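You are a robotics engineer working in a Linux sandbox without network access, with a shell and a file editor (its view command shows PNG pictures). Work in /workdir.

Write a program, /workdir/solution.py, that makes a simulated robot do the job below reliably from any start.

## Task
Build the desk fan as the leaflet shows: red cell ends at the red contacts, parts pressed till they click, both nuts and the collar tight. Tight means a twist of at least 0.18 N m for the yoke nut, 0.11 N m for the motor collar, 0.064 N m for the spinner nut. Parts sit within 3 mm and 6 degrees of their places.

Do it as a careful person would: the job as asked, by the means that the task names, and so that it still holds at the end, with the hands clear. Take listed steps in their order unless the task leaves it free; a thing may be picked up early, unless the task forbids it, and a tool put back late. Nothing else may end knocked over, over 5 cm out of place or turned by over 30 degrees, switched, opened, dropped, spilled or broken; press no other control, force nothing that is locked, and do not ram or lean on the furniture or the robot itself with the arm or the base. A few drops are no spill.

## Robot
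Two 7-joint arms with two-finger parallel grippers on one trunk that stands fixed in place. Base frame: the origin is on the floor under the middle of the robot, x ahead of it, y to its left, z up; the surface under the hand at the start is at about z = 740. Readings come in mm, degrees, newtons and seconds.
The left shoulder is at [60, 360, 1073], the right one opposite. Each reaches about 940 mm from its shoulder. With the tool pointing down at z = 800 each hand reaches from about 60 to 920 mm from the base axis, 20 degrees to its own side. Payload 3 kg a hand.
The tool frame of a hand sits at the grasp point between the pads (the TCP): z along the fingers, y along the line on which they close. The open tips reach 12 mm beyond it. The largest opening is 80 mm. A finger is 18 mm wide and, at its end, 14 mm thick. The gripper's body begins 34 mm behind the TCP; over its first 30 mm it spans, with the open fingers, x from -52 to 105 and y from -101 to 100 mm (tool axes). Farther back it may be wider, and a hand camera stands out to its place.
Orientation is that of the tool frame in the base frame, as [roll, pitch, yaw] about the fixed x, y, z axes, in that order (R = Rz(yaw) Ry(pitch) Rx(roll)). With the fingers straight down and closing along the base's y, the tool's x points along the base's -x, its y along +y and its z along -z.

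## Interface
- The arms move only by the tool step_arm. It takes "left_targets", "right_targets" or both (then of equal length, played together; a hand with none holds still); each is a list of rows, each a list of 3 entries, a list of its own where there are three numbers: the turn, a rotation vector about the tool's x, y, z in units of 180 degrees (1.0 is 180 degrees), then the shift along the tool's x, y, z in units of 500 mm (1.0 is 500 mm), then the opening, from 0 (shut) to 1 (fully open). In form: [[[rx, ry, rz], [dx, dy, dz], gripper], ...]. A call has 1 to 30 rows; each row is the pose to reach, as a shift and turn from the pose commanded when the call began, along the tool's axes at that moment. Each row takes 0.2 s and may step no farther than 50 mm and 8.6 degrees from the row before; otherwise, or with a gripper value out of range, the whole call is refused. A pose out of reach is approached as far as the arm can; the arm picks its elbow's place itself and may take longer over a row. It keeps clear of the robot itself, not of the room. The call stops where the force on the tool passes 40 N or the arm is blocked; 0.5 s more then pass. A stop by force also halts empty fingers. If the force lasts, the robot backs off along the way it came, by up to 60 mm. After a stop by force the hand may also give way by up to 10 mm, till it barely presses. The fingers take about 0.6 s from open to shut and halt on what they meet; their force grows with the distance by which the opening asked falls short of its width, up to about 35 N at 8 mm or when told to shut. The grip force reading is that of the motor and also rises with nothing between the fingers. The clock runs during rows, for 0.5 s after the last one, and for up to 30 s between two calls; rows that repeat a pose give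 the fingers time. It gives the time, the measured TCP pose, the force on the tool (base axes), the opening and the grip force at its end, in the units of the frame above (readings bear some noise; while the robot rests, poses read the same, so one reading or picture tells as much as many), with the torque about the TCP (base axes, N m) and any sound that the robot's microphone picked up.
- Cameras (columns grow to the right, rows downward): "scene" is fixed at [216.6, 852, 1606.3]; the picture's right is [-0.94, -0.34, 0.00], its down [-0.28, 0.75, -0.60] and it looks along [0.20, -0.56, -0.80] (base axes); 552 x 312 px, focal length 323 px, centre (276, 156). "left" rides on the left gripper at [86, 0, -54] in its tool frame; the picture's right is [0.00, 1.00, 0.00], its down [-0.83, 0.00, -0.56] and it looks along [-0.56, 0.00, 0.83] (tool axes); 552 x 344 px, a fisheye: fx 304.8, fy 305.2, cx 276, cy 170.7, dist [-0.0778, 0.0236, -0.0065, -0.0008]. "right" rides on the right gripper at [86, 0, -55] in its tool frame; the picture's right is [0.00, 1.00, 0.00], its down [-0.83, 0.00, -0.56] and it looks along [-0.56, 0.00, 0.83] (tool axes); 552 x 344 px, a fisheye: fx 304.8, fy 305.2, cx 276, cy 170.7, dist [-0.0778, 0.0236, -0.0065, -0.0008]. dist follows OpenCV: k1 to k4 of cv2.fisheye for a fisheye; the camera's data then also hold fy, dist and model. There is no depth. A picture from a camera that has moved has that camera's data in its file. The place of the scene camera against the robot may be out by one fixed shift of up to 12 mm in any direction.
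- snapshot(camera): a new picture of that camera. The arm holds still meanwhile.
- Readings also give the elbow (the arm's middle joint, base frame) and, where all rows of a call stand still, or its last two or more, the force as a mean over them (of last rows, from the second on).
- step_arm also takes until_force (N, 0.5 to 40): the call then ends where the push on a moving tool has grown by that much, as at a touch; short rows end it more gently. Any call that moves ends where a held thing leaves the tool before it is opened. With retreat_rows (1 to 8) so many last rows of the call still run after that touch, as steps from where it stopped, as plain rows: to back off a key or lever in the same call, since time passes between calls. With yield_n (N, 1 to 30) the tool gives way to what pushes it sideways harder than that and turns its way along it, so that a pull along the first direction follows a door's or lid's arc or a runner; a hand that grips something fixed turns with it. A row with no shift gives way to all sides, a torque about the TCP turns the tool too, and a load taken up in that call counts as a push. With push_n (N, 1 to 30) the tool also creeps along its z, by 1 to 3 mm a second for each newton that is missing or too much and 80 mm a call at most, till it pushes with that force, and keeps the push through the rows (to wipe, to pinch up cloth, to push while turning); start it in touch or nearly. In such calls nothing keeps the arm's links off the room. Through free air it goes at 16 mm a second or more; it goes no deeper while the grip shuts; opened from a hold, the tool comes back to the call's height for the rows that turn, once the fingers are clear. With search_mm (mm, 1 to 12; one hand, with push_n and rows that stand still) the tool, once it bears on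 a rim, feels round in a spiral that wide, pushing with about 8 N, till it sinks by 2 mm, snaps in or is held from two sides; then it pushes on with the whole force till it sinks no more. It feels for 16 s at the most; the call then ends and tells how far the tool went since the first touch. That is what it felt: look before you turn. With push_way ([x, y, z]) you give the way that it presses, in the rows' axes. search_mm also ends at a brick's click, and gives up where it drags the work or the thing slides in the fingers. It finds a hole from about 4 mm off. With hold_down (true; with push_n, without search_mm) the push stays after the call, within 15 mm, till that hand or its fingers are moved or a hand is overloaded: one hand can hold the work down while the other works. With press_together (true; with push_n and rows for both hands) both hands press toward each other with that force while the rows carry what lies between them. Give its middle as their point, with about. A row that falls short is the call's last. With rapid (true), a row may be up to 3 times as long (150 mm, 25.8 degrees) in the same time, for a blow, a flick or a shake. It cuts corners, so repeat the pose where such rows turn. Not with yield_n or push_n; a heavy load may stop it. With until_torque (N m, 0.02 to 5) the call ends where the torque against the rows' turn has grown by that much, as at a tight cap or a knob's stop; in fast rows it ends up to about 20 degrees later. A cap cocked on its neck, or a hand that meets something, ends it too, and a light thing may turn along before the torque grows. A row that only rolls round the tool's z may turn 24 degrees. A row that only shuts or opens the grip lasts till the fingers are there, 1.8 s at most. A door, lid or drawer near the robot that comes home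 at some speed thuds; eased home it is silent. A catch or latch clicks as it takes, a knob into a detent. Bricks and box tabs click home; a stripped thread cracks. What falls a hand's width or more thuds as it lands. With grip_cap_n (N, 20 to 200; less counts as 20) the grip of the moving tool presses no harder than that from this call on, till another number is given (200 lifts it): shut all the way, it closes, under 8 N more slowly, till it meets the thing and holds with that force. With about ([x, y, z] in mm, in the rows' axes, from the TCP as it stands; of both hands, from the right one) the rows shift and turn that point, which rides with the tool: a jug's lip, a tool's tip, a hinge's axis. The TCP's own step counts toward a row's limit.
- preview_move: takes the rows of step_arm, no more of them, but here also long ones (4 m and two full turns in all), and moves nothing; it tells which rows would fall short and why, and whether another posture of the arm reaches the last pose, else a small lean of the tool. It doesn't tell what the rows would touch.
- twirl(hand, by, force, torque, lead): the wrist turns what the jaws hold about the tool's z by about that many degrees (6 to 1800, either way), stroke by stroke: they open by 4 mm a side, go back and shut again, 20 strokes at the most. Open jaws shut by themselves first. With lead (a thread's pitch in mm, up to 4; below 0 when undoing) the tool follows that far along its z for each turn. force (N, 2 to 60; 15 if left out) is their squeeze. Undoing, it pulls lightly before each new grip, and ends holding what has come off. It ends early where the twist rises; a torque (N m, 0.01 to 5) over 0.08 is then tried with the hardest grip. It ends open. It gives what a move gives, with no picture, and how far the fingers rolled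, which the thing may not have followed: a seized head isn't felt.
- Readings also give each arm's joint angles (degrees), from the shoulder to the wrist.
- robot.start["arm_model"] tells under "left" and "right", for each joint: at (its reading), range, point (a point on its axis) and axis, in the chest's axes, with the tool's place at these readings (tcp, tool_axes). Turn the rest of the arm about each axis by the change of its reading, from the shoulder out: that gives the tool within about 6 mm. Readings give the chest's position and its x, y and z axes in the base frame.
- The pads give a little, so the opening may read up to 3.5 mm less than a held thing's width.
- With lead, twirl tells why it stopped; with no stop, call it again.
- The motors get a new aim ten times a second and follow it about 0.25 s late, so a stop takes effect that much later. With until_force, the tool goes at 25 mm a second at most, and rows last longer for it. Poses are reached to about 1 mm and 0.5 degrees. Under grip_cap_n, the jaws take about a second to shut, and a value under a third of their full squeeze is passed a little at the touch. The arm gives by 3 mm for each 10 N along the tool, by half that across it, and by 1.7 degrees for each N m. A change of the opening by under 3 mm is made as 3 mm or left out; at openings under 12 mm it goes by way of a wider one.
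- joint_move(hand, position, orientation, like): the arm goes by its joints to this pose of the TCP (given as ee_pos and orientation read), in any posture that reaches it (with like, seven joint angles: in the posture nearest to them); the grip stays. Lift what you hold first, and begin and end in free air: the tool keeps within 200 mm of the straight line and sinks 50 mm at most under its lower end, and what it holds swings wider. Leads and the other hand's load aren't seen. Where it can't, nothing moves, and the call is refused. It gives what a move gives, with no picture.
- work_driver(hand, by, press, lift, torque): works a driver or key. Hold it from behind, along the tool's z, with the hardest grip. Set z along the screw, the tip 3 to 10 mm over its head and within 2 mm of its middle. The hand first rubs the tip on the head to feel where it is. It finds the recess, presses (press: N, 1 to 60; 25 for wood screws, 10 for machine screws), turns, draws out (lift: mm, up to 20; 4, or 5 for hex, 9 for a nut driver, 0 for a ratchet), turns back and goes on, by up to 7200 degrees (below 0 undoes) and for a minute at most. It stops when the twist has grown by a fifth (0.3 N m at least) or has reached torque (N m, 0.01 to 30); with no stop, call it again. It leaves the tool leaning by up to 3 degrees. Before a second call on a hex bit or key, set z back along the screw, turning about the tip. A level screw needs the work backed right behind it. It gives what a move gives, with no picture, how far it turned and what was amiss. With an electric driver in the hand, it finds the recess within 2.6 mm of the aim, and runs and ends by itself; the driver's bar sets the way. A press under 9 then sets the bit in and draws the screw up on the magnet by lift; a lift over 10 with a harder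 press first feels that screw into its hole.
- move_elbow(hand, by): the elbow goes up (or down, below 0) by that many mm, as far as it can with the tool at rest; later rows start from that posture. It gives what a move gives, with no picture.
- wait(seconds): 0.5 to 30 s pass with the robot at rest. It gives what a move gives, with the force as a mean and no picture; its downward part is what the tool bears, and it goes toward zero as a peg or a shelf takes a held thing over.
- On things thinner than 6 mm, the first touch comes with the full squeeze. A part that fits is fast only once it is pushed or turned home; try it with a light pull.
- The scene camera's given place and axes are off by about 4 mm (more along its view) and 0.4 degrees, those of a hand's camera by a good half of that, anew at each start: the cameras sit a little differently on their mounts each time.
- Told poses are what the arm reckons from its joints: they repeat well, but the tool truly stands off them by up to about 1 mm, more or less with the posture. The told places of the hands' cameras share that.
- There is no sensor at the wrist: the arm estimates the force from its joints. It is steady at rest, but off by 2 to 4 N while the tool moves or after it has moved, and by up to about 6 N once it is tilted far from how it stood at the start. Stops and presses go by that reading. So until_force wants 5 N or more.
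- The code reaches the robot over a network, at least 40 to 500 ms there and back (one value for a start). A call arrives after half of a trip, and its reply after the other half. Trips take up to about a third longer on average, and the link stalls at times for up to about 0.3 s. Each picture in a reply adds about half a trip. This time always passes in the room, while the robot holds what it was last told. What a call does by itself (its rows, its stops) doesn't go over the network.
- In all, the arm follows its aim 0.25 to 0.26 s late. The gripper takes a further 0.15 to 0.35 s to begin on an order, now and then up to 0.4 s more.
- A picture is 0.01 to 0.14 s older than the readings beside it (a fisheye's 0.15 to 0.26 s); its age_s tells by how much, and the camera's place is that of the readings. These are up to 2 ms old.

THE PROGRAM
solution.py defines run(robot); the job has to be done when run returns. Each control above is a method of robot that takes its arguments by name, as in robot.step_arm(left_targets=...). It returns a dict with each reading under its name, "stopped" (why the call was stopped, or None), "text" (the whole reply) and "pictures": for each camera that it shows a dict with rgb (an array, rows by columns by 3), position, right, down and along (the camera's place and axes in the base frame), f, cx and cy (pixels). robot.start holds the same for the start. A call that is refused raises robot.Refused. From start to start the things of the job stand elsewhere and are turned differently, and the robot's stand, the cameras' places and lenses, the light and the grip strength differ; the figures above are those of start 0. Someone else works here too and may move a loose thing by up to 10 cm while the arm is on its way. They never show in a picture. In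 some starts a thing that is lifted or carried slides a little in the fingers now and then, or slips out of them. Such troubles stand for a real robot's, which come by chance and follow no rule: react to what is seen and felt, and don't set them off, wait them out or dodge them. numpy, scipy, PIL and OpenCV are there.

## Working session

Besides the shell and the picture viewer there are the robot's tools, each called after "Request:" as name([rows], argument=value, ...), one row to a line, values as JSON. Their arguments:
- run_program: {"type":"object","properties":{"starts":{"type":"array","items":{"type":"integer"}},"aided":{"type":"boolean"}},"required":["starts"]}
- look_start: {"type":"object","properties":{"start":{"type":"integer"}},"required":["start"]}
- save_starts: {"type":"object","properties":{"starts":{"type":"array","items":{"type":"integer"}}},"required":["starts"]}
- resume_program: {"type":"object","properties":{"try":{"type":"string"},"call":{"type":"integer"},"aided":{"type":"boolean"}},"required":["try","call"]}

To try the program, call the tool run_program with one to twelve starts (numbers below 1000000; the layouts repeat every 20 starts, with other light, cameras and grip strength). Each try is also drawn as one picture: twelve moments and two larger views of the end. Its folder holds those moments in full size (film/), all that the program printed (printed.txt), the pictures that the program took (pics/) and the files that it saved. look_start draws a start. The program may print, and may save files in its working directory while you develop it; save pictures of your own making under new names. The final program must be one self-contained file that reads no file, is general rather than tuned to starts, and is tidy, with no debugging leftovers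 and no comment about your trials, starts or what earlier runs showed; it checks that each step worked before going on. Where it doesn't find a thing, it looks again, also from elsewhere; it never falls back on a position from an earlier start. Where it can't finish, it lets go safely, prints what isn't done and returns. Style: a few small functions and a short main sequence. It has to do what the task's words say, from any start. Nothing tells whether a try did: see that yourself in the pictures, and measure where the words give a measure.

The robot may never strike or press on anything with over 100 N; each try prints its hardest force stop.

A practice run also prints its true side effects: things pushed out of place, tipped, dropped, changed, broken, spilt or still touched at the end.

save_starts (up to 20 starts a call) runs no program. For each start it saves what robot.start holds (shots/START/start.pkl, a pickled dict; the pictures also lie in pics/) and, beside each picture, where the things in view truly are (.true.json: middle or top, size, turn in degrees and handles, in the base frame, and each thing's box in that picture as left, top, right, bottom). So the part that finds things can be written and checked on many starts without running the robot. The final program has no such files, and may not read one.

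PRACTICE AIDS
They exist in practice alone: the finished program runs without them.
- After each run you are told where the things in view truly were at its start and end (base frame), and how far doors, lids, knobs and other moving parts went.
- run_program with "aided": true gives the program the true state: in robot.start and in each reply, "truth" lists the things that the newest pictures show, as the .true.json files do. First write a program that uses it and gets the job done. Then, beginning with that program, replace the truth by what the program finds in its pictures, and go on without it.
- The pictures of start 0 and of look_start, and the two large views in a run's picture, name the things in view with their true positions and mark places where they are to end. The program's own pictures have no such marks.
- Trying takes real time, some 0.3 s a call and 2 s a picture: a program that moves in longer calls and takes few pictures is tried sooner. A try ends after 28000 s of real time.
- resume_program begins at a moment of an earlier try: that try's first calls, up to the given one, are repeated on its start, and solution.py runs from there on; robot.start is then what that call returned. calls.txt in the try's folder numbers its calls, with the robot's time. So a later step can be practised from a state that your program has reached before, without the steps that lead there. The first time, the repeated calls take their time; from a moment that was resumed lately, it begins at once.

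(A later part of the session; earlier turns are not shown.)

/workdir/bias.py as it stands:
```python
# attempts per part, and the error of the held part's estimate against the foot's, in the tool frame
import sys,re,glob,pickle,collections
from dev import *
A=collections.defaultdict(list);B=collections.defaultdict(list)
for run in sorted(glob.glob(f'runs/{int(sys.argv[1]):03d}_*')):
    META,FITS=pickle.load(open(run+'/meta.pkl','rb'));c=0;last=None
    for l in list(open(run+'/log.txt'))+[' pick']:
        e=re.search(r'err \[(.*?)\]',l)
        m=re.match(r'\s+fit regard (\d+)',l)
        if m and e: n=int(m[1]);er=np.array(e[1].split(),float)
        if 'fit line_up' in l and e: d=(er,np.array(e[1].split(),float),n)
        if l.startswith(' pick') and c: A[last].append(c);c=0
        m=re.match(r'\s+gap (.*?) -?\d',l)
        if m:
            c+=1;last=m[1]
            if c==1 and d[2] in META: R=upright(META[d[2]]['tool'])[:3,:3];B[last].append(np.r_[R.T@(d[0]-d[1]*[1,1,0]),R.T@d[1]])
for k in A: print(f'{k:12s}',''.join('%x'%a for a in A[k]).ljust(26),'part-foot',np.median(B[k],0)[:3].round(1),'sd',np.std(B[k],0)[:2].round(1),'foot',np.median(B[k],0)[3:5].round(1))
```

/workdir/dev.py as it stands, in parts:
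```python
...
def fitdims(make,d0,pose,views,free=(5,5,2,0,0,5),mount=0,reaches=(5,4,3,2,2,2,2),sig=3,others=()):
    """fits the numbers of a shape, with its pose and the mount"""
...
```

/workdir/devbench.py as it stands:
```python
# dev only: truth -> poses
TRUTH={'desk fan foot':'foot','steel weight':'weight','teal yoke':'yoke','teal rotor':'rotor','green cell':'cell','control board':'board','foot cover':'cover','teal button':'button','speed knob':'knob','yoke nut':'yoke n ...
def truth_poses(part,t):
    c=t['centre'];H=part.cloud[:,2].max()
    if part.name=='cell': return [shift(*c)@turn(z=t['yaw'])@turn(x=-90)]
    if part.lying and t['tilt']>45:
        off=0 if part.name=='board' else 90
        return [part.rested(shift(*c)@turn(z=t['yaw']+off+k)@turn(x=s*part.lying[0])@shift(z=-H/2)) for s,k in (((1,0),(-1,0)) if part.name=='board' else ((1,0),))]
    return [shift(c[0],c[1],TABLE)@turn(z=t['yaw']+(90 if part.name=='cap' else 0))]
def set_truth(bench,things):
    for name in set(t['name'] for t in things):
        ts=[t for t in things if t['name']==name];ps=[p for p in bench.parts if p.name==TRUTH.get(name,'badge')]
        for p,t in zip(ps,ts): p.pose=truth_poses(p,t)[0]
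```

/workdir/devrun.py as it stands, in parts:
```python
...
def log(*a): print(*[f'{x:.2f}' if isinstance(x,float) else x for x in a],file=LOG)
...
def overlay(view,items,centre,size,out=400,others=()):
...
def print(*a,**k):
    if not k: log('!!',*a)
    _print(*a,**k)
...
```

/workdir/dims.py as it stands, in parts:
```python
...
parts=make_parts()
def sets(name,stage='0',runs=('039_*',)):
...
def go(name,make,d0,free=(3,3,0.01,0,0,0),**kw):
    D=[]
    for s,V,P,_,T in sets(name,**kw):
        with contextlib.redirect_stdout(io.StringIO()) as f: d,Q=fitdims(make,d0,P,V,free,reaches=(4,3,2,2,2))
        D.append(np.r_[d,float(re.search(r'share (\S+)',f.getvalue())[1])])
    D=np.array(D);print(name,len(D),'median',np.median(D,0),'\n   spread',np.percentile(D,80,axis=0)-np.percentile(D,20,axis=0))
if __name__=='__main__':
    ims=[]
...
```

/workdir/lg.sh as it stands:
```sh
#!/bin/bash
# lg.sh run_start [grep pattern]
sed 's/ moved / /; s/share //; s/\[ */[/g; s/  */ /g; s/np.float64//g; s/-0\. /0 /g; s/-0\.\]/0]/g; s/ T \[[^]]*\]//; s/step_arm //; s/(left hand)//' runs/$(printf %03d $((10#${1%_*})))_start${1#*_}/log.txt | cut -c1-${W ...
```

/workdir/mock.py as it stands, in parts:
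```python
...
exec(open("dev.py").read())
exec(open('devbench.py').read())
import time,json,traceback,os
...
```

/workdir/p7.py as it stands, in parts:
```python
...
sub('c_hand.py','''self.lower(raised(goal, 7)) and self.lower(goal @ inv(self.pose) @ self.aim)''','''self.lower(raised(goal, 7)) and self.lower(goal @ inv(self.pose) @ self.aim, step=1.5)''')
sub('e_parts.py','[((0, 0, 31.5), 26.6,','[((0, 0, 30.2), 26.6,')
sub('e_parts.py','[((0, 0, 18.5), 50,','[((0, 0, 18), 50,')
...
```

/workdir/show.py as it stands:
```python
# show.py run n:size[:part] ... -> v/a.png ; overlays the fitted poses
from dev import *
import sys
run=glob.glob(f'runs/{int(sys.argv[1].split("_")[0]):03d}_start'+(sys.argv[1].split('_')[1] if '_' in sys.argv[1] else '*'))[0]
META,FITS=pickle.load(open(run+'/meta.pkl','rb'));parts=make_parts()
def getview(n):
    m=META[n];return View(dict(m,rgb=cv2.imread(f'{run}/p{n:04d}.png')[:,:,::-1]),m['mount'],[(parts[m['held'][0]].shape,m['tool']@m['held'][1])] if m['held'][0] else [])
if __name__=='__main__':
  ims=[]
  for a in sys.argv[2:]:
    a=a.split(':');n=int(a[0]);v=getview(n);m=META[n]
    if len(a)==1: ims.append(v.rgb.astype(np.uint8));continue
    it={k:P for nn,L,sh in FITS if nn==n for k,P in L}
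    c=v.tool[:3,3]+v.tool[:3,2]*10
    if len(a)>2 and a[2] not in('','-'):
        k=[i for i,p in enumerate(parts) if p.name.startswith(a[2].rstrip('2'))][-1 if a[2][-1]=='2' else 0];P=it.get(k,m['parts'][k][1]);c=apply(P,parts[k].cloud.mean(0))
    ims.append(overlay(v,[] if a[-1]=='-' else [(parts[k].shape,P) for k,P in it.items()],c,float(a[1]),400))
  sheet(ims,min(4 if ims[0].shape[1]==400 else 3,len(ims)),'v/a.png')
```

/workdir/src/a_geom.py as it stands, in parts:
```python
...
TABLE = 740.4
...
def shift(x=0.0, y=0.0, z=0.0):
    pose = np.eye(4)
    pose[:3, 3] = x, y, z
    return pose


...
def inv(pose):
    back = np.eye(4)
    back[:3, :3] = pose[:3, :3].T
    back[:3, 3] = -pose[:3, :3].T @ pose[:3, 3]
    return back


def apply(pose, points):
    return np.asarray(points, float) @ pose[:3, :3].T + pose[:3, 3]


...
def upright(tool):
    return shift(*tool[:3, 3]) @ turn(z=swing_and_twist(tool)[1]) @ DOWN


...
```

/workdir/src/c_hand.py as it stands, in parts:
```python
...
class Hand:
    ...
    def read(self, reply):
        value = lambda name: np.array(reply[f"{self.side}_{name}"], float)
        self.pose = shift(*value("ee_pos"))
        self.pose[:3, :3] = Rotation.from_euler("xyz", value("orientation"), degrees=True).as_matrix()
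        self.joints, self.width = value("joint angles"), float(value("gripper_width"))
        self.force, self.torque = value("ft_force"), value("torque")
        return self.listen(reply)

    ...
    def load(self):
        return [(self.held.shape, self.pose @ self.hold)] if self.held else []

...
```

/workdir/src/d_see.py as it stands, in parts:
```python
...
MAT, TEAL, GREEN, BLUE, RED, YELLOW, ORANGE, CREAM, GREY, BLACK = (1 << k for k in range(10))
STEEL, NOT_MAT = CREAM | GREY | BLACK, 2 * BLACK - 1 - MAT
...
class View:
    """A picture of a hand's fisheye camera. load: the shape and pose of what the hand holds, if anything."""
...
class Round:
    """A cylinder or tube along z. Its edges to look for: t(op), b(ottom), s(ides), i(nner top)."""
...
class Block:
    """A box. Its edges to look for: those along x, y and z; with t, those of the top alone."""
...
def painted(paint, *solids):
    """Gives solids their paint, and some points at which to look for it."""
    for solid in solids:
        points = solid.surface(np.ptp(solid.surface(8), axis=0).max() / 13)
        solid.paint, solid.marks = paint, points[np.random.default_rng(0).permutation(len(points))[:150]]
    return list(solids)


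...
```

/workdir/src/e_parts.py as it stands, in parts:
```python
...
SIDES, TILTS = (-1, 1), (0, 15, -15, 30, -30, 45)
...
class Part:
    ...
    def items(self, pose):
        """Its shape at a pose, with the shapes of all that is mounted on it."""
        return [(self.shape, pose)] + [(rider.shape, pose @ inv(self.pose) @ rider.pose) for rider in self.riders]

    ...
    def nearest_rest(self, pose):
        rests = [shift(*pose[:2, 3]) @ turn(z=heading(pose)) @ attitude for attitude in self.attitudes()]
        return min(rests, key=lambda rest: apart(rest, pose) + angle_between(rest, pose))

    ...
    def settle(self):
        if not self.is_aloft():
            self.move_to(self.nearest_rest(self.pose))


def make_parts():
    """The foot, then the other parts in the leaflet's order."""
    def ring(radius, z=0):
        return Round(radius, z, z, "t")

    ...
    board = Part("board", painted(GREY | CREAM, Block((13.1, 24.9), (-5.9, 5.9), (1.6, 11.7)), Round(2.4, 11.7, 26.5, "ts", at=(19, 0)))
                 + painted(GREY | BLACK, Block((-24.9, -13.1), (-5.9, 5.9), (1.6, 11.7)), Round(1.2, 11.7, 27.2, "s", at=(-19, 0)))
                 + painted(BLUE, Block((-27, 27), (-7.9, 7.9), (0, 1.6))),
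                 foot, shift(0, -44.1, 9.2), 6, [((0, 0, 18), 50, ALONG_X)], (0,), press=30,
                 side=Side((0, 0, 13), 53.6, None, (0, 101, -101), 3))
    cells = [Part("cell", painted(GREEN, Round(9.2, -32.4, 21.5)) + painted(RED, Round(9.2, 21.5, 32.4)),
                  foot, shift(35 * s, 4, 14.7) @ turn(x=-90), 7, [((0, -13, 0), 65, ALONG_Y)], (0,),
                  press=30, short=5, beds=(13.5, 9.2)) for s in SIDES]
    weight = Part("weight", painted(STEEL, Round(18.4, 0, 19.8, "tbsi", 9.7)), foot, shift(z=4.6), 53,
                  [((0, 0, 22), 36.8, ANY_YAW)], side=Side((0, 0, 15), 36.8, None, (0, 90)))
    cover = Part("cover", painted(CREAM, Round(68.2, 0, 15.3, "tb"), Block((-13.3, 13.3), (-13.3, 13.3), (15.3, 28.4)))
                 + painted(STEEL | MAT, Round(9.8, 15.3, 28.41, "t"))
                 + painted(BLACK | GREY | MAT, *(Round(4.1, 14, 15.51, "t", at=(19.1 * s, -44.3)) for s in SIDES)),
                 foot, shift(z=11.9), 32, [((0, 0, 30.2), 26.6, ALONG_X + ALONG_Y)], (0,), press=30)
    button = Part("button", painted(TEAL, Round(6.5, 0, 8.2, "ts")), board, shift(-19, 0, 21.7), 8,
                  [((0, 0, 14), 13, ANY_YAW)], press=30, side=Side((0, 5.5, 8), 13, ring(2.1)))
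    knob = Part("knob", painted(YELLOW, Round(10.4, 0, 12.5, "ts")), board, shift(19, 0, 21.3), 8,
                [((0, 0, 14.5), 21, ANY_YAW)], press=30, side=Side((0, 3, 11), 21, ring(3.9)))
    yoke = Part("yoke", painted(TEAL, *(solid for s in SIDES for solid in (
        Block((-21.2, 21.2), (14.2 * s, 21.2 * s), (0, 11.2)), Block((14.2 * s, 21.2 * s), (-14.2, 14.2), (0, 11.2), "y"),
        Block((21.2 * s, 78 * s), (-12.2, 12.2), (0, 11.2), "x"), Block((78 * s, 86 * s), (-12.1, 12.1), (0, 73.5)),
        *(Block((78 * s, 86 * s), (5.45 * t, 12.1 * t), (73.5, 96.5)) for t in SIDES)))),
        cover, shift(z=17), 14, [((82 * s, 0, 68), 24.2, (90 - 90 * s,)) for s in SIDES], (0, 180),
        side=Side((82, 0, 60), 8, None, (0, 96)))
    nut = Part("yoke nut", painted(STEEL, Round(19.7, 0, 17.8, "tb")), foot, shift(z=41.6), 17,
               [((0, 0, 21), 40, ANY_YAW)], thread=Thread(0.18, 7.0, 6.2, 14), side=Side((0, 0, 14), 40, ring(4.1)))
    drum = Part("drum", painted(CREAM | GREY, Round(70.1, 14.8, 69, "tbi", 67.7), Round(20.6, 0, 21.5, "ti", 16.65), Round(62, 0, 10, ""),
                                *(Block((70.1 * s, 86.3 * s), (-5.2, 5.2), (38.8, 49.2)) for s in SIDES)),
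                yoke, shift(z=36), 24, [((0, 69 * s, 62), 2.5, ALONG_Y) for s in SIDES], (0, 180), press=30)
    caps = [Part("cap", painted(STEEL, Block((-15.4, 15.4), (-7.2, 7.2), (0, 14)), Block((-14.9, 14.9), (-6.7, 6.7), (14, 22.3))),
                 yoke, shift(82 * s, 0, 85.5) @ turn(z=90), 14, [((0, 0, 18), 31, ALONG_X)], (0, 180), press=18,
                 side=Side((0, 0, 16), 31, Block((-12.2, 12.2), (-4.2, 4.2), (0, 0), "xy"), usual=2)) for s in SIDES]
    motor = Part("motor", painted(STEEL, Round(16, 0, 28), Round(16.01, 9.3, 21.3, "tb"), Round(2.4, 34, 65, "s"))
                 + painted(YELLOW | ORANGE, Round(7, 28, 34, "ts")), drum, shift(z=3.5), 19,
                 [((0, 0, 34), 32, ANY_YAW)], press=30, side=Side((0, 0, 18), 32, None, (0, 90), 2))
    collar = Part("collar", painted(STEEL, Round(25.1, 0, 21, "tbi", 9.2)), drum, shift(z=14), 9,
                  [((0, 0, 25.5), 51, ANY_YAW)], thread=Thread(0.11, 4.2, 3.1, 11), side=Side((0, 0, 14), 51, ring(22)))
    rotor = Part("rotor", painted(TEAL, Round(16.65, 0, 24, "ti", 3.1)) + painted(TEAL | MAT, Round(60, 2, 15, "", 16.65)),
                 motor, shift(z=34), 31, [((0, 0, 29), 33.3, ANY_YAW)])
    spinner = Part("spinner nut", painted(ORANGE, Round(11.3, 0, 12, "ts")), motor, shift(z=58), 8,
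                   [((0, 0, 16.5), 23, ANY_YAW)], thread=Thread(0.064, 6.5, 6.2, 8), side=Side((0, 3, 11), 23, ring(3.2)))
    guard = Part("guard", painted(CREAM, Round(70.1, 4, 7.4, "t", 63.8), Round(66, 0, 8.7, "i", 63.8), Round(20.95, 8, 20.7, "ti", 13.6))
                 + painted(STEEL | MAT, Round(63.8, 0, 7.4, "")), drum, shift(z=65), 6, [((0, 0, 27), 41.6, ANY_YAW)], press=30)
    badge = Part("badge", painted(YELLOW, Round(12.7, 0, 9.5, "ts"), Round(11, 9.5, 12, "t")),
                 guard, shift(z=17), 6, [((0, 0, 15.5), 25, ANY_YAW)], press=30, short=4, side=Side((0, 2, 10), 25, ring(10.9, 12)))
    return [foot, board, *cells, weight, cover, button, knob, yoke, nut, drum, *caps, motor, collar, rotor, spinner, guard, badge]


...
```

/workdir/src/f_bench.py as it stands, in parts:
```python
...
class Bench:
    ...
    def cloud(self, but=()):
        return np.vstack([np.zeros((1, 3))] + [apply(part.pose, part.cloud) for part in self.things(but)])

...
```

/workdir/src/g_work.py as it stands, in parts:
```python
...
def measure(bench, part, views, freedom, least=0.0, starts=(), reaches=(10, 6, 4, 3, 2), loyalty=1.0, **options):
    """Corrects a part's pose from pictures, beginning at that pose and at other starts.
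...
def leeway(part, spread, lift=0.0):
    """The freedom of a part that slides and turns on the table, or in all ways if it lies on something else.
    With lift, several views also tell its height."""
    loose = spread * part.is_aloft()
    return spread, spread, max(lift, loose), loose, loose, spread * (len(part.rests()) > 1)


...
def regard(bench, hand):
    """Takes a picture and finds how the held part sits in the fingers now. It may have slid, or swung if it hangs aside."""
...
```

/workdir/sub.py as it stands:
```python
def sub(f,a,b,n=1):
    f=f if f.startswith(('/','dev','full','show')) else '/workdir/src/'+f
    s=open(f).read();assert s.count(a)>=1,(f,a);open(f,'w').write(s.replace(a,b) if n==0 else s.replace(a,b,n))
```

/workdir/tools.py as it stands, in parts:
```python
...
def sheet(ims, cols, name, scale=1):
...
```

```bash
cd /workdir; ./lg.sh 39_80 | awk '/before spinner/{f=1} f' | grep -v -E 'stroke|follow_foot|look_at|height|truth' | cut -c1-140 | head -70
```

```text
== state before spinner nut call 1062 t 2261.90
 fit inspect 1064 spinner nut 0.41 [-0.6 -0.9 0 ] [0 0 0.] err [-1.2 -0.7 0.4]
 fit inspect 1064 spinner nut 0.50 [0.3 0.2 -1. ] [0 0 0] z+1.0 err [-0.9 -0.5 -0.6]
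 pick spinner nut left tilt 0 0 stage 0 home
 fit pick 1068 spinner nut 0.73 [1.3 1.9 0 ] [0. 0. 0.] err [0.4 1.3 0.4]
 fit pick 1068 spinner nut 0.59 [0.2 0.3 -0.6] [0. 0 0] z+0.6 err [0.6 1.7 -0.2]
 fit pick 1073 spinner nut 0.61 [0. 0.4 0.1] [0. 0. 0] z+0.7 err [1. 2.6 -0.3]
 width 22.40
 fit regard 1076 spinner nut 0.72 [0 0. 0] [0. 0. 0.] err [-1.6 1.8 0.1]
 fit regard 1078 spinner nut 0.68 [0 0. 0.1] [0 0. 0.] err [-1.6 2.4 -0.2]
 fit line_up 1076 foot 15 0.51 [0.3 -0.1 -0.7] [0. 0. 0] z+0.7 err [-0.5 -0.3 -0.3] y-0.7
 gap spinner nut 1.58 [0. -0.1] 0.03 [0. 3.8 3.3] 0
 fit confirm 1088 spinner nut 0.66 [-0.1 0 -2.5] [0 0 0.] 
 seat spinner nut [0 -0.1 4. ] -75.00
== state before guard call 1200 t 2601.40
 fit inspect 1202 guard 0.89 [0 -1.5 0. ] [0. 0 0.] 
 fit inspect 1202 guard 0.89 [0 0. 0.2] [0. 0 0.] z-0.2 
 pick guard left tilt 0 0 stage 0 home
 fit pick 1206 guard 0.79 [0 0.2 0. ] [0 0 0.] err [0. -0.4 -1.2]
 fit pick 1206 guard 0.69 [0. 0.1 0.2] [0. 0 0.] z-0.2 err [0.1 -0.3 -1.1]
 fit pick 1211 guard 0.61 [0. -0.5 -0.1] [0. 0 0] z-0.2 err [-0.5 0.6 -1. ]
 width 41.00
 fit regard 1214 guard 0.72 [0.1 0. 0. ] [0. -0.1 0. ] 
 fit regard 1216 guard 0.74 [-0.1 0.1 -0.2] [0 -0.1 0 ] 
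 fit line_up 1214 foot 16 0.46 [0.3 0.3 -0.1] [0. 0. 0.1] z+0.1 err [-0.2 -0.1 0.3] y-0.5
 gap guard 2.48 [0.1 0. ] 0.09 [-0.3 1.5 2.2] 0
 # 1226 {'heard': 'snap'}
 pressed guard 1.28 [-8.7 3.4 23.3] 1
== state before badge call 1233 t 2660.40
 fit inspect 1235 badge 0.53 [0.2 -1. 0 ] [0. 0 0.] 
 fit inspect 1235 badge 0.74 [0.5 0.4 -0.8] [0. 0 0.] z+0.8 
 pick badge left tilt 0 0 stage 0 home
 fit pick 1239 badge 0.75 [-0.5 0.4 0. ] [0. 0 0.] 
!! Setback: the fingers met something on their way to the badge
== state before badge call 1275 t 2738.50
 fit inspect 1277 foot 17 0.55 [0.3 -0.1 0. ] [0 0. 0.1] 20s err [0. 0.1 0.4] y-0.9
 fit inspect 1277 foot 17 0.59 [-0.1 0. 0.8] [0. 0. 0.1] z-0.8 err [-0.1 0.1 1.2] y-0.8
 fit inspect 1281 badge 0.72 [-0.2 0. 0 ] [0 0 0] 
 fit inspect 1281 badge 0.79 [0.4 0.1 -0.5] [0 0 0.] z+0.5 
 pick badge left tilt 0 0 stage 0 home
 fit pick 1285 badge 0.77 [0.1 0.5 0. ] [0 0 0.] 
 fit pick 1285 badge 0.79 [0.3 -0.2 -0.7] [0 0. 0.] z+0.7 
 fit pick 1293 badge 0.91 [-0.1 -0.1 -0.1] [0 0. 0] z+0.6 
 width 24.30
 fit regard 1299 badge 0.78 [0 0.3 0 ] [0 0. 0] 
 fit regard 1301 badge 0.78 [0 0.1 0 ] [0 0. 0] 
 fit line_up 1299 foot 17 0.49 [1.3 -3.3 0.8] [0. 0. 0.3] z-0.8 err [-0.8 -0.2 1.2] y-3.5
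 gap badge -0.24 [0. 0.1] 0.29 [-0.9 1.7 -0.5] 0
 touch badge 0.24 [-2.2 0.7 3.7] 0
 # 1310 {'heard': 'snap'}
 pressed badge -1.16 [-7.1 0.3 13.2] 1
== state done call 1315 t 2844.50
end call 1319 t 2853.80
```

```bash
cd /workdir; g(){ ./lg.sh 39_$1 "gap $2 [0-9-]|pressed $2 [0-9-]" | sed "s/ gap $2//; s/ pressed $2/ P/" | sed -E 's/(\.[0-9])[0-9] /\1 /g; s/\] ([0-9.]+) \[[^]]*\] 0/] \1/' | tr '\n' '|' | cut -c1-${3:-330}; echo; }; for s in 78 80 82 83 ; do echo -n "$s knob"; g $s knob; done; echo -n "86 button"; g 86 button 420; for s in 73 75 78 79 80; do echo -n "$s yoke"; g $s yoke 480; done; echo -n "73 weight"; g 73 weight;
```

```text
78 knob 5.0 [0.3 -0.3] 0.3| 4.8 [0. -0.6] 0.3| 5.3 [0.4 -0.7] 0.2| 13.3 [0.1 -0.9] 0.1| 14.0 [0.9 -0.4] 0.2| 12.4 [-0.7 -0.2] 0.2 [-1.9 1.2 6.9] 1|

80 knob 5.1 [0.7 0.6] 0.2| 5.2 [0.9 0.5] 0.1| 0.2 [0. 1.5] 0.2 [0.5 2.2 4. ] 1| P 0.2 [-3. 2.9 11.9] 1|

82 knob 4.0 [0.3 -0.1] 0.2| 4.1 [0.4 -0.1] 0.3| 1.1 [-0.2 0.9] 0.1| P -0.2 [-8.3 2.3 19.2] 1|

83 knob 6.4 [-0.2 0.9] 0.1| 7.3 [0.2 0.3] 0.2| 6.3 [-0.1 1.2] 0.3| 8.4 [0.7 -0.9] 0.0| 7.9 [0.7 0.6] 0.1| 7.8 [-0.5 -0.2] 0.1| 4.3 [-0.5 1.4] 0.2| 8.6 [0.7 -1.9] 0.0| 7.5 [0.1 1.4] 0.1| 5.7 [-0.4 -1.5] 0.4| 2.1 [-0.8 1. ] 0.5| P 0.6 [-2.7 6.7 17.8] 1|

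86 button 4.4 [0.1 0.2] 0.3| -0.2 [-0.6 -0.1] 0.3| P -2.4 [-10.7 5.2 34.5] 0| 2.4 [-0.8 0.3] 0.0| P 2.3 [-9.8 5.6 33.2] 0| 6.3 [-0.2 -1. ] 0.1| 7.2 [0.4 -0.5] 0.1| 3.4 [-0.6 -0.3] 0.1| P 2.5 [-5.7 5.9 34.9] 0| 9.3 [-0.5 1.8] 0.3| 7.7 [0.5 -1.8] 0.1| 5.6 [1. 1.] 0.1| -0.2 [-0.7 -0.8] 0.0| P -0.4 [-10.6 6.9 33.7] 0| -0.0 [-0.9 0 ] 0.1| P -0.2 [-8.4 4.4 34.3] 0| 4.9 [1.2 -1.1] 0.1| 4.7 [0.3 0 ] 0.2| 0.4 [0.8 -0.3] 0.1 [1.1 0.7 0

73 yoke 12.1 [0.5 4.2] 3.3| 10.5 [-0.1 0.9] 1.1| 9.6 [0.5 0.9] 0.2| 0.9 [0.6 -1. ] 0.0|

75 yoke 11.1 [-1.3 2.7] 2.1| 9.1 [-0.8 1. ] 1.4| 10.4 [-0.8 1.8] 1.8| 3.2 [-0.1 -0.5] 1.5| 9.5 [0 1.8] 2.1| 13.8 [-4.6 4.7] 6.4| 13.2 [-5.4 5.9] 5.2| 2.6 [-0.1 -0.9] 1.5| 11.3 [-1.9 3.9] 3.3| 11.1 [-1.1 1.1] 2.2| 8.4 [-1.2 0.4] 0.4| 9.2 [0.4 2.1] 2.8| 2.3 [-1.2 1.1] 1.6| 2.0 [-1.6 0.7] 1.4| 9.6 [-2.1 1.4] 1.0| 2.0 [0.7 0.4] 1.2| 14.8 [-3.2 4.7] 4.5| 2.4 [-1.6 1. ] 1.4| 13.7 [-5.7 6.5] 6.3| 1.7 [1. -0.2] 1.0|

78 yoke 2.8 [-1.6 1. ] 1.3| 10.2 [-1.2 0.6] 1.5| 12.3 [-4. 3.4] 5.0| 2.5 [-1.1 0.6] 2.0| 12.4 [-3.6 4. ] 4.4| 9.7 [-1.6 0.2] 1.3| 14.1 [-6.1 5.2] 5.5| 3.2 [0.9 0.1] 1.5| 9.6 [-0.7 1.2] 1.0| 9.6 [-1.3 0 ] 1.9| 14.3 [-6.6 4.7] 6.3| 2.7 [-1.3 0.9] 1.6| 2.3 [-0.9 0.7] 1.4| 9.7 [-0.6 1. ] 0.3| 2.9 [0.1 0.3] 1.5| 10.2 [-0.2 1.6] 1.4| 10.3 [-1.3 0.4] 1.1| 13.0 [-2.3 2.2] 1.0| 2.0 [0.4 0.1] 0.8| 9.8 [-0.4 1.4] 0.9| 2.0 [0.3 -1. ] 1.0| 9.8 [-1. 0.3] 0.8| 11.0 [0.4 2.3] 2.2| 1.2 [-0.3 0.4] 0.

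79 yoke 9.7 [1.5 1. ] 1.6| 1.0 [-0.5 -0.5] 0.0|

80 yoke 1.4 [-1.3 0.1] 0.7|

73 weight 2.0 [0.3 -0.4] 0.0| 2.0 [-0.2 0.3] 0.1| 2.1 [0.3 1.1] 0.1| 2.2 [0.6 -0.6] 0.4| 1.8 [1.6 -0.9] 0.0|
```

```bash
cd /workdir; for s in 83 77; do ./lg.sh 39_$s | awk '/before spinner/{f=1} f' | grep -v -E 'follow_foot|inspect.*foot|line_up|== state' | cut -c1-130 | head -$((s==83?26:34)); echo; done
```

```text
 fit inspect 1454 spinner nut 0.54 [-2.4 -1.6 0 ] [0 0. 0.] err [-0.6 0.3 0.4]
 fit inspect 1454 spinner nut 0.53 [0. 0. -0.1] [0 0. 0] z+0.1 err [-0.6 0.3 0.3]
 pick spinner nut left tilt 0 0 stage 0 home
 fit pick 1458 spinner nut 0.75 [1.8 2.5 0 ] [0 0. 0] err [1.2 2.9 0.4]
 fit pick 1458 spinner nut 0.54 [-0.1 0. -0.1] [0. 0. 0.] z+0.1 err [1.1 2.9 0.3]
 fit pick 1463 spinner nut 0.49 [0.2 -0.5 0.4] [0. 0 0.] z+0.4 err [0.7 3.2 0 ]
 width 22.40
 fit regard 1466 spinner nut 0.53 [0. 0. 0.3] [0 0. 0.] err [-0.9 3. 0 ]
 fit regard 1468 spinner nut 0.39 [0 0.1 -4.4] [0 0 0] err [-1.5 2.9 4.5]
 gap spinner nut 6.08 [0.7 -0.1] 0.14 [-3.3 2.6 10.9] 0
 fit regard 1476 spinner nut 0.52 [0. 0 4.5] [0. 0. 0.] err [-0.6 2.9 -0.7] tilt1
 fit regard 1478 spinner nut 0.63 [0 0. -0.3] [0 0 0] err [-1. 2.7 0.1] tilt1
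 gap spinner nut 1.86 [0.1 -0.1] 0.09 [-2.6 1.6 0.7] 0
 fit confirm 1486 spinner nut 0.24 [1.2 -0.1 0.6] [0. 0. 0] 
 seat spinner nut [1.1 0.5 7.1] 60.00
 stroke 1 70 Tz 0.00 0.00 z -0.10 [-0.5 -2.8 7.1] 22.40
!! Setback: the fingers missed the spinner nut
 fit confirm 1529 spinner nut 0.02 [-0.1 0.5 0 ] [0 0 0.] err [-15.5 37.6 64.3] tilt180
 seat spinner nut [1.4 0.1 6.5] 60.00
!! Setback: the spinner nut is not on its seat
 fit inspect 1566 spinner nut 0.03 [-2.3 2.7 -1.6] [5.2 12.6 5. ] z-128.7 err [-16.4 39.7 62.5] tilt180
!! Setback: the spinner nut is not where it should be
 fit inspect 1605 spinner nut 0.03 [-2.7 1.9 -2.2] [1.6 14.2 2.6] z-127.9 err [-16.7 39.4 61.9] tilt180
!! Setback: the spinner nut is not where it should be
 fit inspect 1644 spinner nut 0.02 [-1.8 2.2 -2.2] [13.5 15. -3.6] z-126.8 err [-15.7 38.3 61.7] tilt180
!! Setback: the spinner nut is not where it should be

 fit inspect 1696 spinner nut 0.40 [-1.6 0.9 0 ] [0 0. 0] err [-2.3 0.7 0.4]
 fit inspect 1696 spinner nut 0.45 [0.5 -0.1 -0.5] [0. 0. 0.] z+0.5 err [-1.8 0.6 -0.1]
 pick spinner nut left tilt 0 0 stage 0 home
 fit pick 1700 spinner nut 0.73 [2.7 1.6 0 ] [0 0 0.] err [0.9 2.3 0.4]
 fit pick 1700 spinner nut 0.71 [0. 0.1 -0.5] [0 0 0] z+0.5 err [0.9 2.4 -0.1]
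 fit pick 1705 spinner nut 0.73 [-0.1 0.6 -0.2] [0. 0. 0] z+0.3 err [1.5 2.1 0.1] tilt1
 width 22.40
 # 1707 {'stopped': 'row 29 : the held thing left the tool', 'heard': 'thud'}
!! Setback: the spinner nut slipped out of the fingers
 fit inspect 1743 spinner nut 0.47 [0 0.1 0 ] [0. 0. 0] 
 fit inspect 1743 spinner nut 0.57 [0.4 0.1 -0.9] [0 0. 0.] z+0.9 
 pick spinner nut left tilt 0 0 stage 0 home
 fit pick 1749 spinner nut 0.68 [-0.8 0.4 0 ] [0 0 0] 
 fit pick 1749 spinner nut 0.70 [-0.2 0. -0.4] [0 0 0] z+0.4 
 fit pick 1754 spinner nut 0.69 [0 -0.6 0. ] [0 0. 0] z+0.4 
 width 22.70
 fit regard 1757 spinner nut 0.72 [0 0 -0.1] [0. 0 0] 
 fit regard 1759 spinner nut 0.65 [0 0. 0] [0 0. 0] 
 gap spinner nut 1.89 [0. 0.1] 0.20 [2.4 0.1 4.8] 0
 fit confirm 1771 spinner nut 0.41 [0.6 0.1 0.9] [0. 0. 0] 
 seat spinner nut [0.6 0.3 7.4] -0.00
 stroke 1 70 Tz -0.12 0.00 z -1.80 [2.4 0.3 4.4] 23.80
!! Setback: the fingers missed the spinner nut
 fit confirm 1814 spinner nut 0.03 [-0.2 0.2 -0.2] [0 0 0.] 
 seat spinner nut [0.3 0.4 6.3] -0.00
!! Setback: the spinner nut is not on its seat
 fit inspect 1851 spinner nut 0.02 [-1. -0.4 -9.4] [-7.8 12.9 0.5] z-120.5 
!! Setback: the spinner nut is not where it should be
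 fit inspect 1890 spinner nut 0.03 [-0.6 0.3 -9.3] [-1.5 16.1 -1.1] z-120.3 
!! Setback: the spinner nut is not where it should be
 fit inspect 1929 spinner nut 0.02 [-2. -0.7 -8.2] [-11.1 12.2 0.8] z-121.3 
!! Setback: the spinner nut is not where it should be
 fit inspect 1968 spinner nut 0.02 [0.1 0.2 -10.2] [-5.6 9.5 0.6] z-120.4 
!! Setback: the spinner nut is not where it should be
```

```bash
cd /workdir; cat > dims3.py <<'E'
from dims import *
def sets2(name):
  for run in sorted(glob.glob('runs/039_*')):
    META,FITS=pickle.load(open(run+'/meta.pkl','rb'))
    def getview(n):
        m=META[n];return View(dict(m,rgb=cv2.imread(f'{run}/p{n:04d}.png')[:,:,::-1]),m['mount'],[])
    L=open(run+'/log.txt').read().splitlines()
    for i,l in enumerate(L):
        if re.match(rf' pick {name} .* stage 1',l):
            a=[x for x in L[i-3:i] if 'fit inspect' in x];b=[x for x in L[i+1:i+5] if 'fit pick' in x]
            if not a or len(b)<3: continue
            n0,n1=int(a[-1].split()[2]),int(b[2].split()[2]);ns=[n for n in META if n0<=n<n1]
            k,P=[F[0] for nn,F,s in FITS if nn==ns[-1]][-1]
            yield run[-2:],[getview(n) for n in ns],P
mk=lambda r,z,a,b,rb,zb,rs,zs:[Round(r,0,z),Round(r+.01,a,b,'tb'),Round(rs,zb,zs,'ts'),Round(rb,z,zb,'ts')]
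ims=[];D=[]
for s,V,P in list(sets2('motor'))[:6]:
    d,Q=fitdims(mk,(16,26,8,20.5,7.9,31.5,2.95,64),P,V,(3,3,1,0,0,2),reaches=(5,4,3,2,2,2));D.append(d)
    if len(ims)<4: ims+=[overlay(v,[(mk(*d),Q)],apply(Q,(0,0,32)),85,400) for v in (V[0],V[-2])]
for s,V,P,_,T in list(sets('motor'))[:6]:
    d,Q=fitdims(mk,(16,25.8,8,20.5,7.9,31.5,2.95,64),P,V,(3,3,.01,0,0,0),reaches=(3,2,2,2))
    if len(ims)<8: ims+=[overlay(v,[(mk(*d),Q)],apply(Q,(0,0,25)),70,400) for v in (V[-2],V[-1])]
sheet(ims,4,'v/a.png')
E
python3 dims3.py | cut -c1-150
```

```text
dims [15.89 25.98  8.8  20.67  8.02 31.56  2.87 63.57] pose [ 668.69 -185.97  755.14] -65.46 med 0.356 share 0.74 mount 
dims [15.7  27.16  8.72 20.7   7.85 31.58  2.53 63.64] pose [ 423.25 -256.53  755.93] -106.04 med 0.48 share 0.68 mount 
dims [16.03 26.19  8.69 20.79  7.46 32.18  1.75 64.14] pose [ 667.95 -222.6   754.58] 158.64 med 0.522 share 0.67 mount 
dims [15.9  25.9   8.87 20.65  7.23 32.12  2.91 63.1 ] pose [ 528.23 -230.23  755.66] 158.51 med 0.36 share 0.65 mount 
dims [15.91 25.97  8.89 20.69  7.97 31.79  2.85 63.32] pose [632.33 -96.44 755.78] 47.13 med 0.438 share 0.68 mount 
dims [16.28 26.01  8.8  20.85  7.36 32.26  2.05 64.33] pose [532.48 -70.75 754.26] -84.96 med 0.392 share 0.64 mount 
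dims [15.77 25.05  6.87 23.99  8.   31.55  2.99 62.07] pose [ 370.28 -202.46  740.4 ] -0.26 med 0.465 share 0.67 mount 
dims [15.88 24.93  0.38 20.24  7.96 31.03  3.01 61.25] pose [ 369.84 -204.47  740.4 ] 0.25 med 0.412 share 0.75 mount 
dims [15.91 25.5   5.26 20.4   7.94 31.47  2.91 62.61] pose [ 321.44 -274.1   740.4 ] -73.49 med 0.382 share 0.74 mount 
dims [15.93 25.44  8.33 20.41  7.96 31.29  2.86 62.48] pose [ 320.3 -279.8  740.4] -0.03 med 0.458 share 0.76 mount 
dims [15.92 25.53  8.28 20.76  7.98 31.34  2.88 62.59] pose [ 317.47 -285.1   740.4 ] -4.67 med 0.413 share 0.75 mount 
dims [15.88 25.39  8.1  20.24  7.99 31.35  2.93 62.44] pose [ 634.42 -107.06  740.4 ] -169.32 med 0.482 share 0.74 mount 
```

View /workdir/v/a.png

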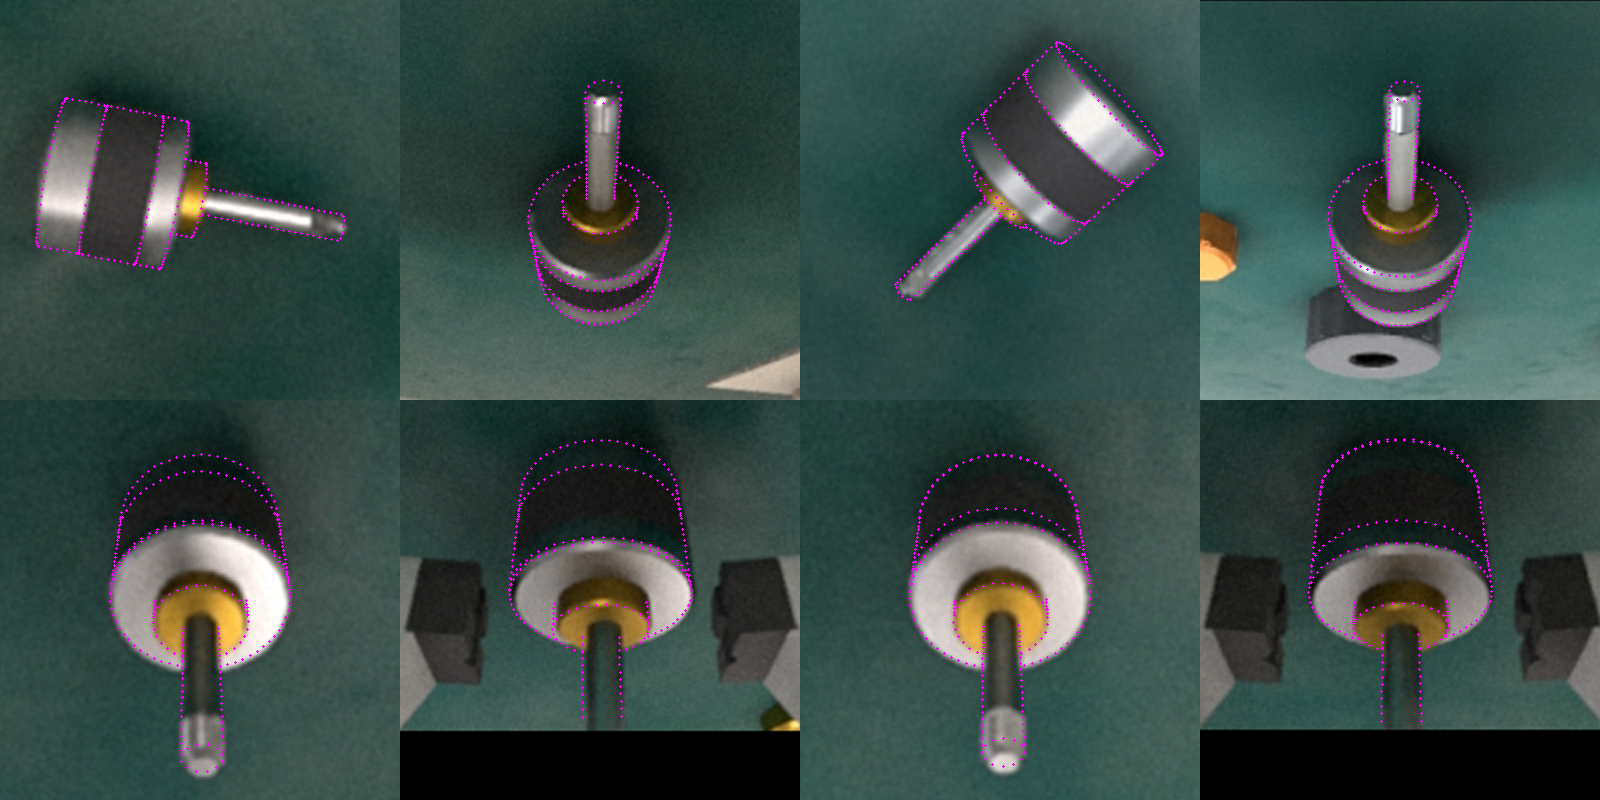

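```bash
cd /workdir
python3 - <<'E'
from sub import sub
f='e_parts.py'
sub(f,'painted(STEEL, Round(18.4, 0, 19.8, "tbsi", 9.7))','painted(STEEL, Round(18.5, 0, 18.2, "tbs", 9.5), Round(17.7, 18.2, 19.2, "i", 10.2))')
sub(f,'painted(TEAL, Round(6.5, 0, 8.2, "ts"))','painted(TEAL, Round(6.5, 0, 7.3, "ts"), Round(5.2, 7.3, 9, "t"))')
sub(f,'painted(YELLOW, Round(10.4, 0, 12.5, "ts"))','painted(YELLOW, Round(10.4, 0, 10.2, "ts"), Round(9.4, 10.2, 12.1, "t"))')
sub(f,'painted(STEEL, Round(19.7, 0, 17.8, "tb"))','painted(STEEL, Round(20, 0, 14.7, "tb"), Round(18.3, 14.7, 17.2, "t"))')
sub(f,'''painted(STEEL, Round(16, 0, 28), Round(16.01, 9.3, 21.3, "tb"), Round(2.4, 34, 65, "s"))
                 + painted(YELLOW | ORANGE, Round(7, 28, 34, "ts"))''','''painted(STEEL, Round(15.9, 0, 25.4), Round(15.91, 8.3, 20.3, "tb"), Round(2.9, 31.4, 64, "s"))
                 + painted(YELLOW | ORANGE, Round(8, 25.4, 31.4))''')
sub(f,'painted(STEEL, Round(25.1, 0, 21, "tbi", 9.2))','painted(STEEL, Round(25.45, 0, 18.9, "tb", 9.3), Round(24.65, 18.9, 19.8, "ti", 9.3))')
sub(f,'Round(16.65, 0, 24, "ti", 3.1)) + painted(TEAL | MAT, Round(60, 2, 15, "", 16.65)','Round(16.2, 0, 22.4, "ti", 3.2)) + painted(TEAL | MAT, Round(60, 2, 15, "", 16.2)')
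sub(f,'painted(ORANGE, Round(11.3, 0, 12, "ts"))','painted(ORANGE, Round(11.5, 0, 9.2, "ts"), Round(9.9, 9.2, 11, "t"))')
sub(f,'Round(12.7, 0, 9.5, "ts"), Round(11, 9.5, 12, "t")','Round(12.9, 0, 8.2, "ts"), Round(11.05, 8.2, 10.9, "t")')
sub(f,'ring(10.9, 12)','ring(10.9, 10.9)')
E
cat > rp.py <<'E'
# replays inspect/pick/regard fits of home picks with the present models; errors against truth in the tool frame
import sys,re,glob,pickle,collections
from dev import *
exec(open('devbench.py').read())
class B:
    setbacks=0
    def things(s,but=()): return [p for p in s.parts if p.pose is not None and p not in but and p is not s.held]
def chains(names,runs='039_*'):
  for run in sorted(glob.glob('runs/'+runs)):
    META,FITS=pickle.load(open(run+'/meta.pkl','rb'));L=open(run+'/log.txt').read().splitlines()
    def getview(n,META=META,run=run):
        m=META[n];v=View(dict(m,rgb=cv2.imread(f'{run}/p{n:04d}.png')[:,:,::-1]),m['mount'],[]);v.meta=m;v.n=n;return v
    for i,l in enumerate(L):
        m=re.match(r' pick (.*) left .* stage 0 home',l)
        if m and m[1] in names:
            a=[x for x in L[i-3:i] if 'fit inspect' in x];b=[x for x in L[i+1:i+5] if 'fit pick' in x];r=[x for x in L[i+4:i+9] if 'fit regard' in x][:2]
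            g=[x for x in L[i+4:i+12] if x.startswith('  gap')]
            if not a or len(b)<3 or len(r)<2 or not g: continue
            n0,n1,n2=int(a[-1].split()[2]),int(b[0].split()[2]),int(b[2].split()[2]);ns=[n for n in META if n0<=n<=n2]
            k,P=[F[0] for nn,F,s in FITS if nn==n0][0]
            yield run[-2:],k,P,[getview(n) for n in ns[:-3]],[getview(n) for n in ns[-3:]],[getview(int(x.split()[2])) for x in r],FITS,g[0]
def terr(part,v):
    ts=[t for t in v.meta['truth'] if TRUTH.get(t['name'])==part.name]
    if not ts: return np.full(2,np.nan)
    c=apply(part.pose,(part.cloud.min(0)+part.cloud.max(0))/2);t=min(ts,key=lambda t:np.linalg.norm(c-t['centre']))
    return (upright(v.tool)[:3,:3].T@(c-t['centre']))[:2]
def replay(k,P,VI,VP,VR):
    b=B();b.parts=make_parts();b.held=None
    for p,q in zip(b.parts,VP[0].meta['parts']): p.pose=q[1]
    part=b.parts[k];part.pose=P;S=[]
    S.append(measure(b,part,VI,leeway(part,5),reaches=(14,9,5,3,2)));measure(b,part,VI,leeway(part,1,.5),reaches=(4,3,2));part.settle();e0=terr(part,VP[0])
    S.append(measure(b,part,VP[:1],leeway(part,2)));measure(b,part,VP[:2],leeway(part,1,.5),reaches=(5,3,2));T=VP[2].tool
    pivot=shift(*part.pose[:3,3]-T[:3,3])@upright(T)
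    measure(b,part,VP[2:],np.multiply(leeway(part,1,1),(.25,1,.25,1,1,1)),reaches=(6,4,3,2),pivot=pivot);e1=terr(part,VP[2]);dz=part.pose[2,3]-part.nearest_rest(part.pose)[2,3]
    class H: pass
    h=H();h.held=b.held=part;h.hold=inv(T)@part.pose;h.load=lambda:[(part.shape,h.pose@h.hold)]
    for p,q in zip(b.parts,VR[0].meta['parts']):
        if p is not part: p.pose=q[1]
    for v in VR: h.pose=v.tool;h.look=lambda:v;regard(b,h)
    return b,part,np.r_[S,e0,e1,dz,terr(part,VR[1])]
if __name__=='__main__':
    R=collections.defaultdict(list)
    for s,k,P,VI,VP,VR,FITS,g in chains(sys.argv[1].split(',')):
        b,part,r=replay(k,P,VI,VP,VR);R[part.name].append(r)
    for k,r in R.items(): print(f'{k:12s}',len(r),'scores',np.min(r,0)[:2],'mean',np.nanmean(r,0)[2:].round(1),'sd',np.nanstd(r,0)[2:].round(1))
E
python3 rp.py 'weight,button,knob,spinner nut,cap' & python3 rp.py 'yoke nut,motor,collar,badge,yoke'; wait
```

```text
weight       12 scores [0.59 0.57] mean [ 0.3 -0.1  0.5 -0.1  0.2  0.5 -0.1] sd [0.4 0.4 0.6 0.3 0.2 0.7 0.4]
button       13 scores [0.56 0.51] mean [-0.1 -0.1 -0.  -0.  -0.  -0.1 -0.1] sd [0.4 0.5 0.6 0.5 0.2 0.6 0.6]
knob         12 scores [0.58 0.58] mean [ 0.1  0.   0.   0.2 -0.1  0.1  0.2] sd [0.4 0.5 0.5 0.5 0.3 0.5 0.4]
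cap          14 scores [0.41 0.62] mean [ 0.2 -0.   0.5 -0.  -0.9  0.7 -0.1] sd [0.4 0.5 0.7 0.5 0.5 0.8 0.5]
spinner nut  6 scores [0.6  0.68] mean [-0.   0.3 -0.3  0.3 -0.5  0.  -0.1] sd [0.5 0.5 0.5 0.3 0.3 0.2 0.4]
yoke         15 scores [0.4  0.25] mean [ 0.1 -0.  -0.   0.  -0.5 -0.4 -0.1] sd [0.5 0.4 0.5 0.4 0.4 0.3 0.4]
yoke nut     12 scores [0.57 0.63] mean [ 0.1 -0.1 -0.   0.1 -0.2 -0.2 -0.1] sd [0.4 0.4 0.4 0.5 0.3 0.6 0.3]
motor        14 scores [0.54 0.52] mean [-0.1  0.2  0.1  0.2  0.3  0.1 -0.2] sd [0.4 0.5 0.4 0.5 0.3 0.4 0.4]
collar       6 scores [0.67 0.74] mean [ 0.   0.1  0.1 -0.1  0.1  0.1  0. ] sd [0.3 0.4 0.4 0.4 0.3 0.4 0.5]
badge        4 scores [0.6  0.78] mean [nan nan nan nan -0. nan nan] sd [nan nan nan nan 0.1 nan nan]/workdir/rp.py:45: RuntimeWarning: Mean of empty slice
  for k,r in R.items(): print(f'{k:12s}',len(r),'scores',np.min(r,0)[:2],'mean',np.nanmean(r,0)[2:].round(1),'sd',np.nanstd(r,0)[2:].round(1))
numpy/lib/_nanfunctions_impl.py:2015: RuntimeWarning: Degrees of freedom <= 0 for slice.
  var = nanvar(a, axis=axis, dtype=dtype, out=out, ddof=ddof,
```

```bash
cd /workdir; cat > dims2.py <<'E'
from dims import *
J=[('cap',lambda a,b,z,c,d,h:[Block((-a,a),(-b,b),(0,z)),Block((-c,c),(-d,d),(z,h))],(15.4,7.2,13.5,14.9,6.7,21.5),(3,3,.01,0,0,3)),
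('weight',lambda r,z,b:[Round(r,0,z,'tbsi',b)],(18.4,18.8,9.6)),
('cover',lambda r,z,a,h,b,x,y,q,w:[Round(r,0,z,'tb'),Block((-a,a),(-a,a),(z,h)),Round(b,z,h+.01,'t'),*(Round(q,14,z+w,'t',at=(x*s,y)) for s in SIDES)],(68.2,15.3,13.3,28.4,9.8,19.1,-44.3,4.1,.2),(3,3,.01,0,0,3)),
('yoke',lambda a,b,z,w,c,d,h,k,H,e:[solid for s in SIDES for solid in (
        Block((-a, a), (b * s, a * s), (0, z)), Block((b * s, a * s), (-b, b), (0, z), "y"),
        Block((a * s, c * s), (-w, w), (0, z), "x"), Block((c * s, d * s), (-e, e), (0, h)),
        *(Block((c * s, d * s), (k * t, e * t), (h, H)) for t in SIDES))],(21.2,14.2,11.2,12.2,78,86,73.5,5.45,96.5,12.1),(3,3,.01,0,0,3))]
for j in J[int(sys.argv[1])::2]: go(*j)
E
python3 dims2.py 0 & python3 dims2.py 1; wait; python3 show.py 39_80 $(./lg.sh 39_80 'fit regard .* (cap|weight|knob|button|yoke) ' | awk '{print $3":"($4=="yoke"?110:$4=="weight"?80:70)":"$4}' | sed -n '1,3p;5p;11,13p;15p')
```

```text
cap 14 median [15.53  7.23 12.74 15.12  6.89 20.76  0.72] 
   spread [0.15 0.33 0.42 0.28 0.25 0.7  0.09]
cover 14 median [ 68.03  14.92  13.13  27.8    9.9   18.98 -44.01   4.13   1.56   0.87] 
   spread [0.23 0.46 0.08 0.44 0.07 0.07 0.14 0.11 0.53 0.06]
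weight 12 median [18.54 17.93  9.27  0.76] 
   spread [0.05 0.59 0.09 0.07]
yoke 16 median [21.17 14.27 10.69 12.23 78.08 86.05 73.4   5.28 95.17 11.99  0.79] 
   spread [0.15 0.16 0.36 0.16 0.26 0.34 0.39 0.09 0.33 0.08 0.06]
```

```bash
cd /workdir; cat > dims2.py <<'E'
from dims import *
mk=lambda z0,r,z,r2,z2,a,h,a2,h2,b,x,y,q,w:[Round(r,z0,z,'tb'),Round(r2,z,z2,'t'),Block((-a,a),(-a,a),(z2,h)),Block((-a2,a2),(-a2,a2),(h,h2),'xyt'),Round(b,z,h2+.01,'t'),*(Round(q,14,w,'t',at=(x*s,y)) for s in SIDES)]
d0=(0,68.1,14.3,66.5,16.2,13.4,25,12.6,27.8,9.9,19,-44,4.1,16.5)
ims=[]
for s,V,P,v,T in list(sets('cover'))[3:7:2]:
    d,Q=fitdims(mk,d0,P,V,(3,3,.01,0,0,3),reaches=(3,2,2,2))
    ims+=[overlay(V[-1],[],apply(Q,(0,0,20)),70,400),overlay(V[-2],[],apply(Q,(0,0,20)),70,400),overlay(V[0],[(mk(*d),Q)],apply(Q,(0,-44,15)),70,400),overlay(V[1],[(mk(*d),Q)],apply(Q,(0,-44,15)),70,400)]
sheet(ims,4,'v/a.png')
go('cover',mk,d0,(3,3,.01,0,0,3))
E
python3 dims2.py | cut -c1-160
```

```text
dims [  0.02  67.45  14.3   67.96  14.79  13.17  25.04  13.21  28.09   9.95  19.   -44.     4.1   16.5 ] pose [356.15 310.98 740.4 ] -97.37 med 0.327 share 0.85
dims [ -0.64  68.13  14.48  66.37  16.68  14.06  25.16  13.08  27.54   9.96  19.   -44.     4.1   16.5 ] pose [393.09 333.02 740.4 ] -85.6 med 0.274 share 0.79 
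cover 14 median [  0.    68.07  14.84  68.07  14.94  13.15  27.5   13.12  27.8    9.9   18.97 -44.04   4.13  16.47   0.89] 
   spread [0.46 0.24 0.48 0.26 0.47 0.7  1.89 0.07 0.22 0.04 0.07 0.16 0.11 0.53 0.06]
```

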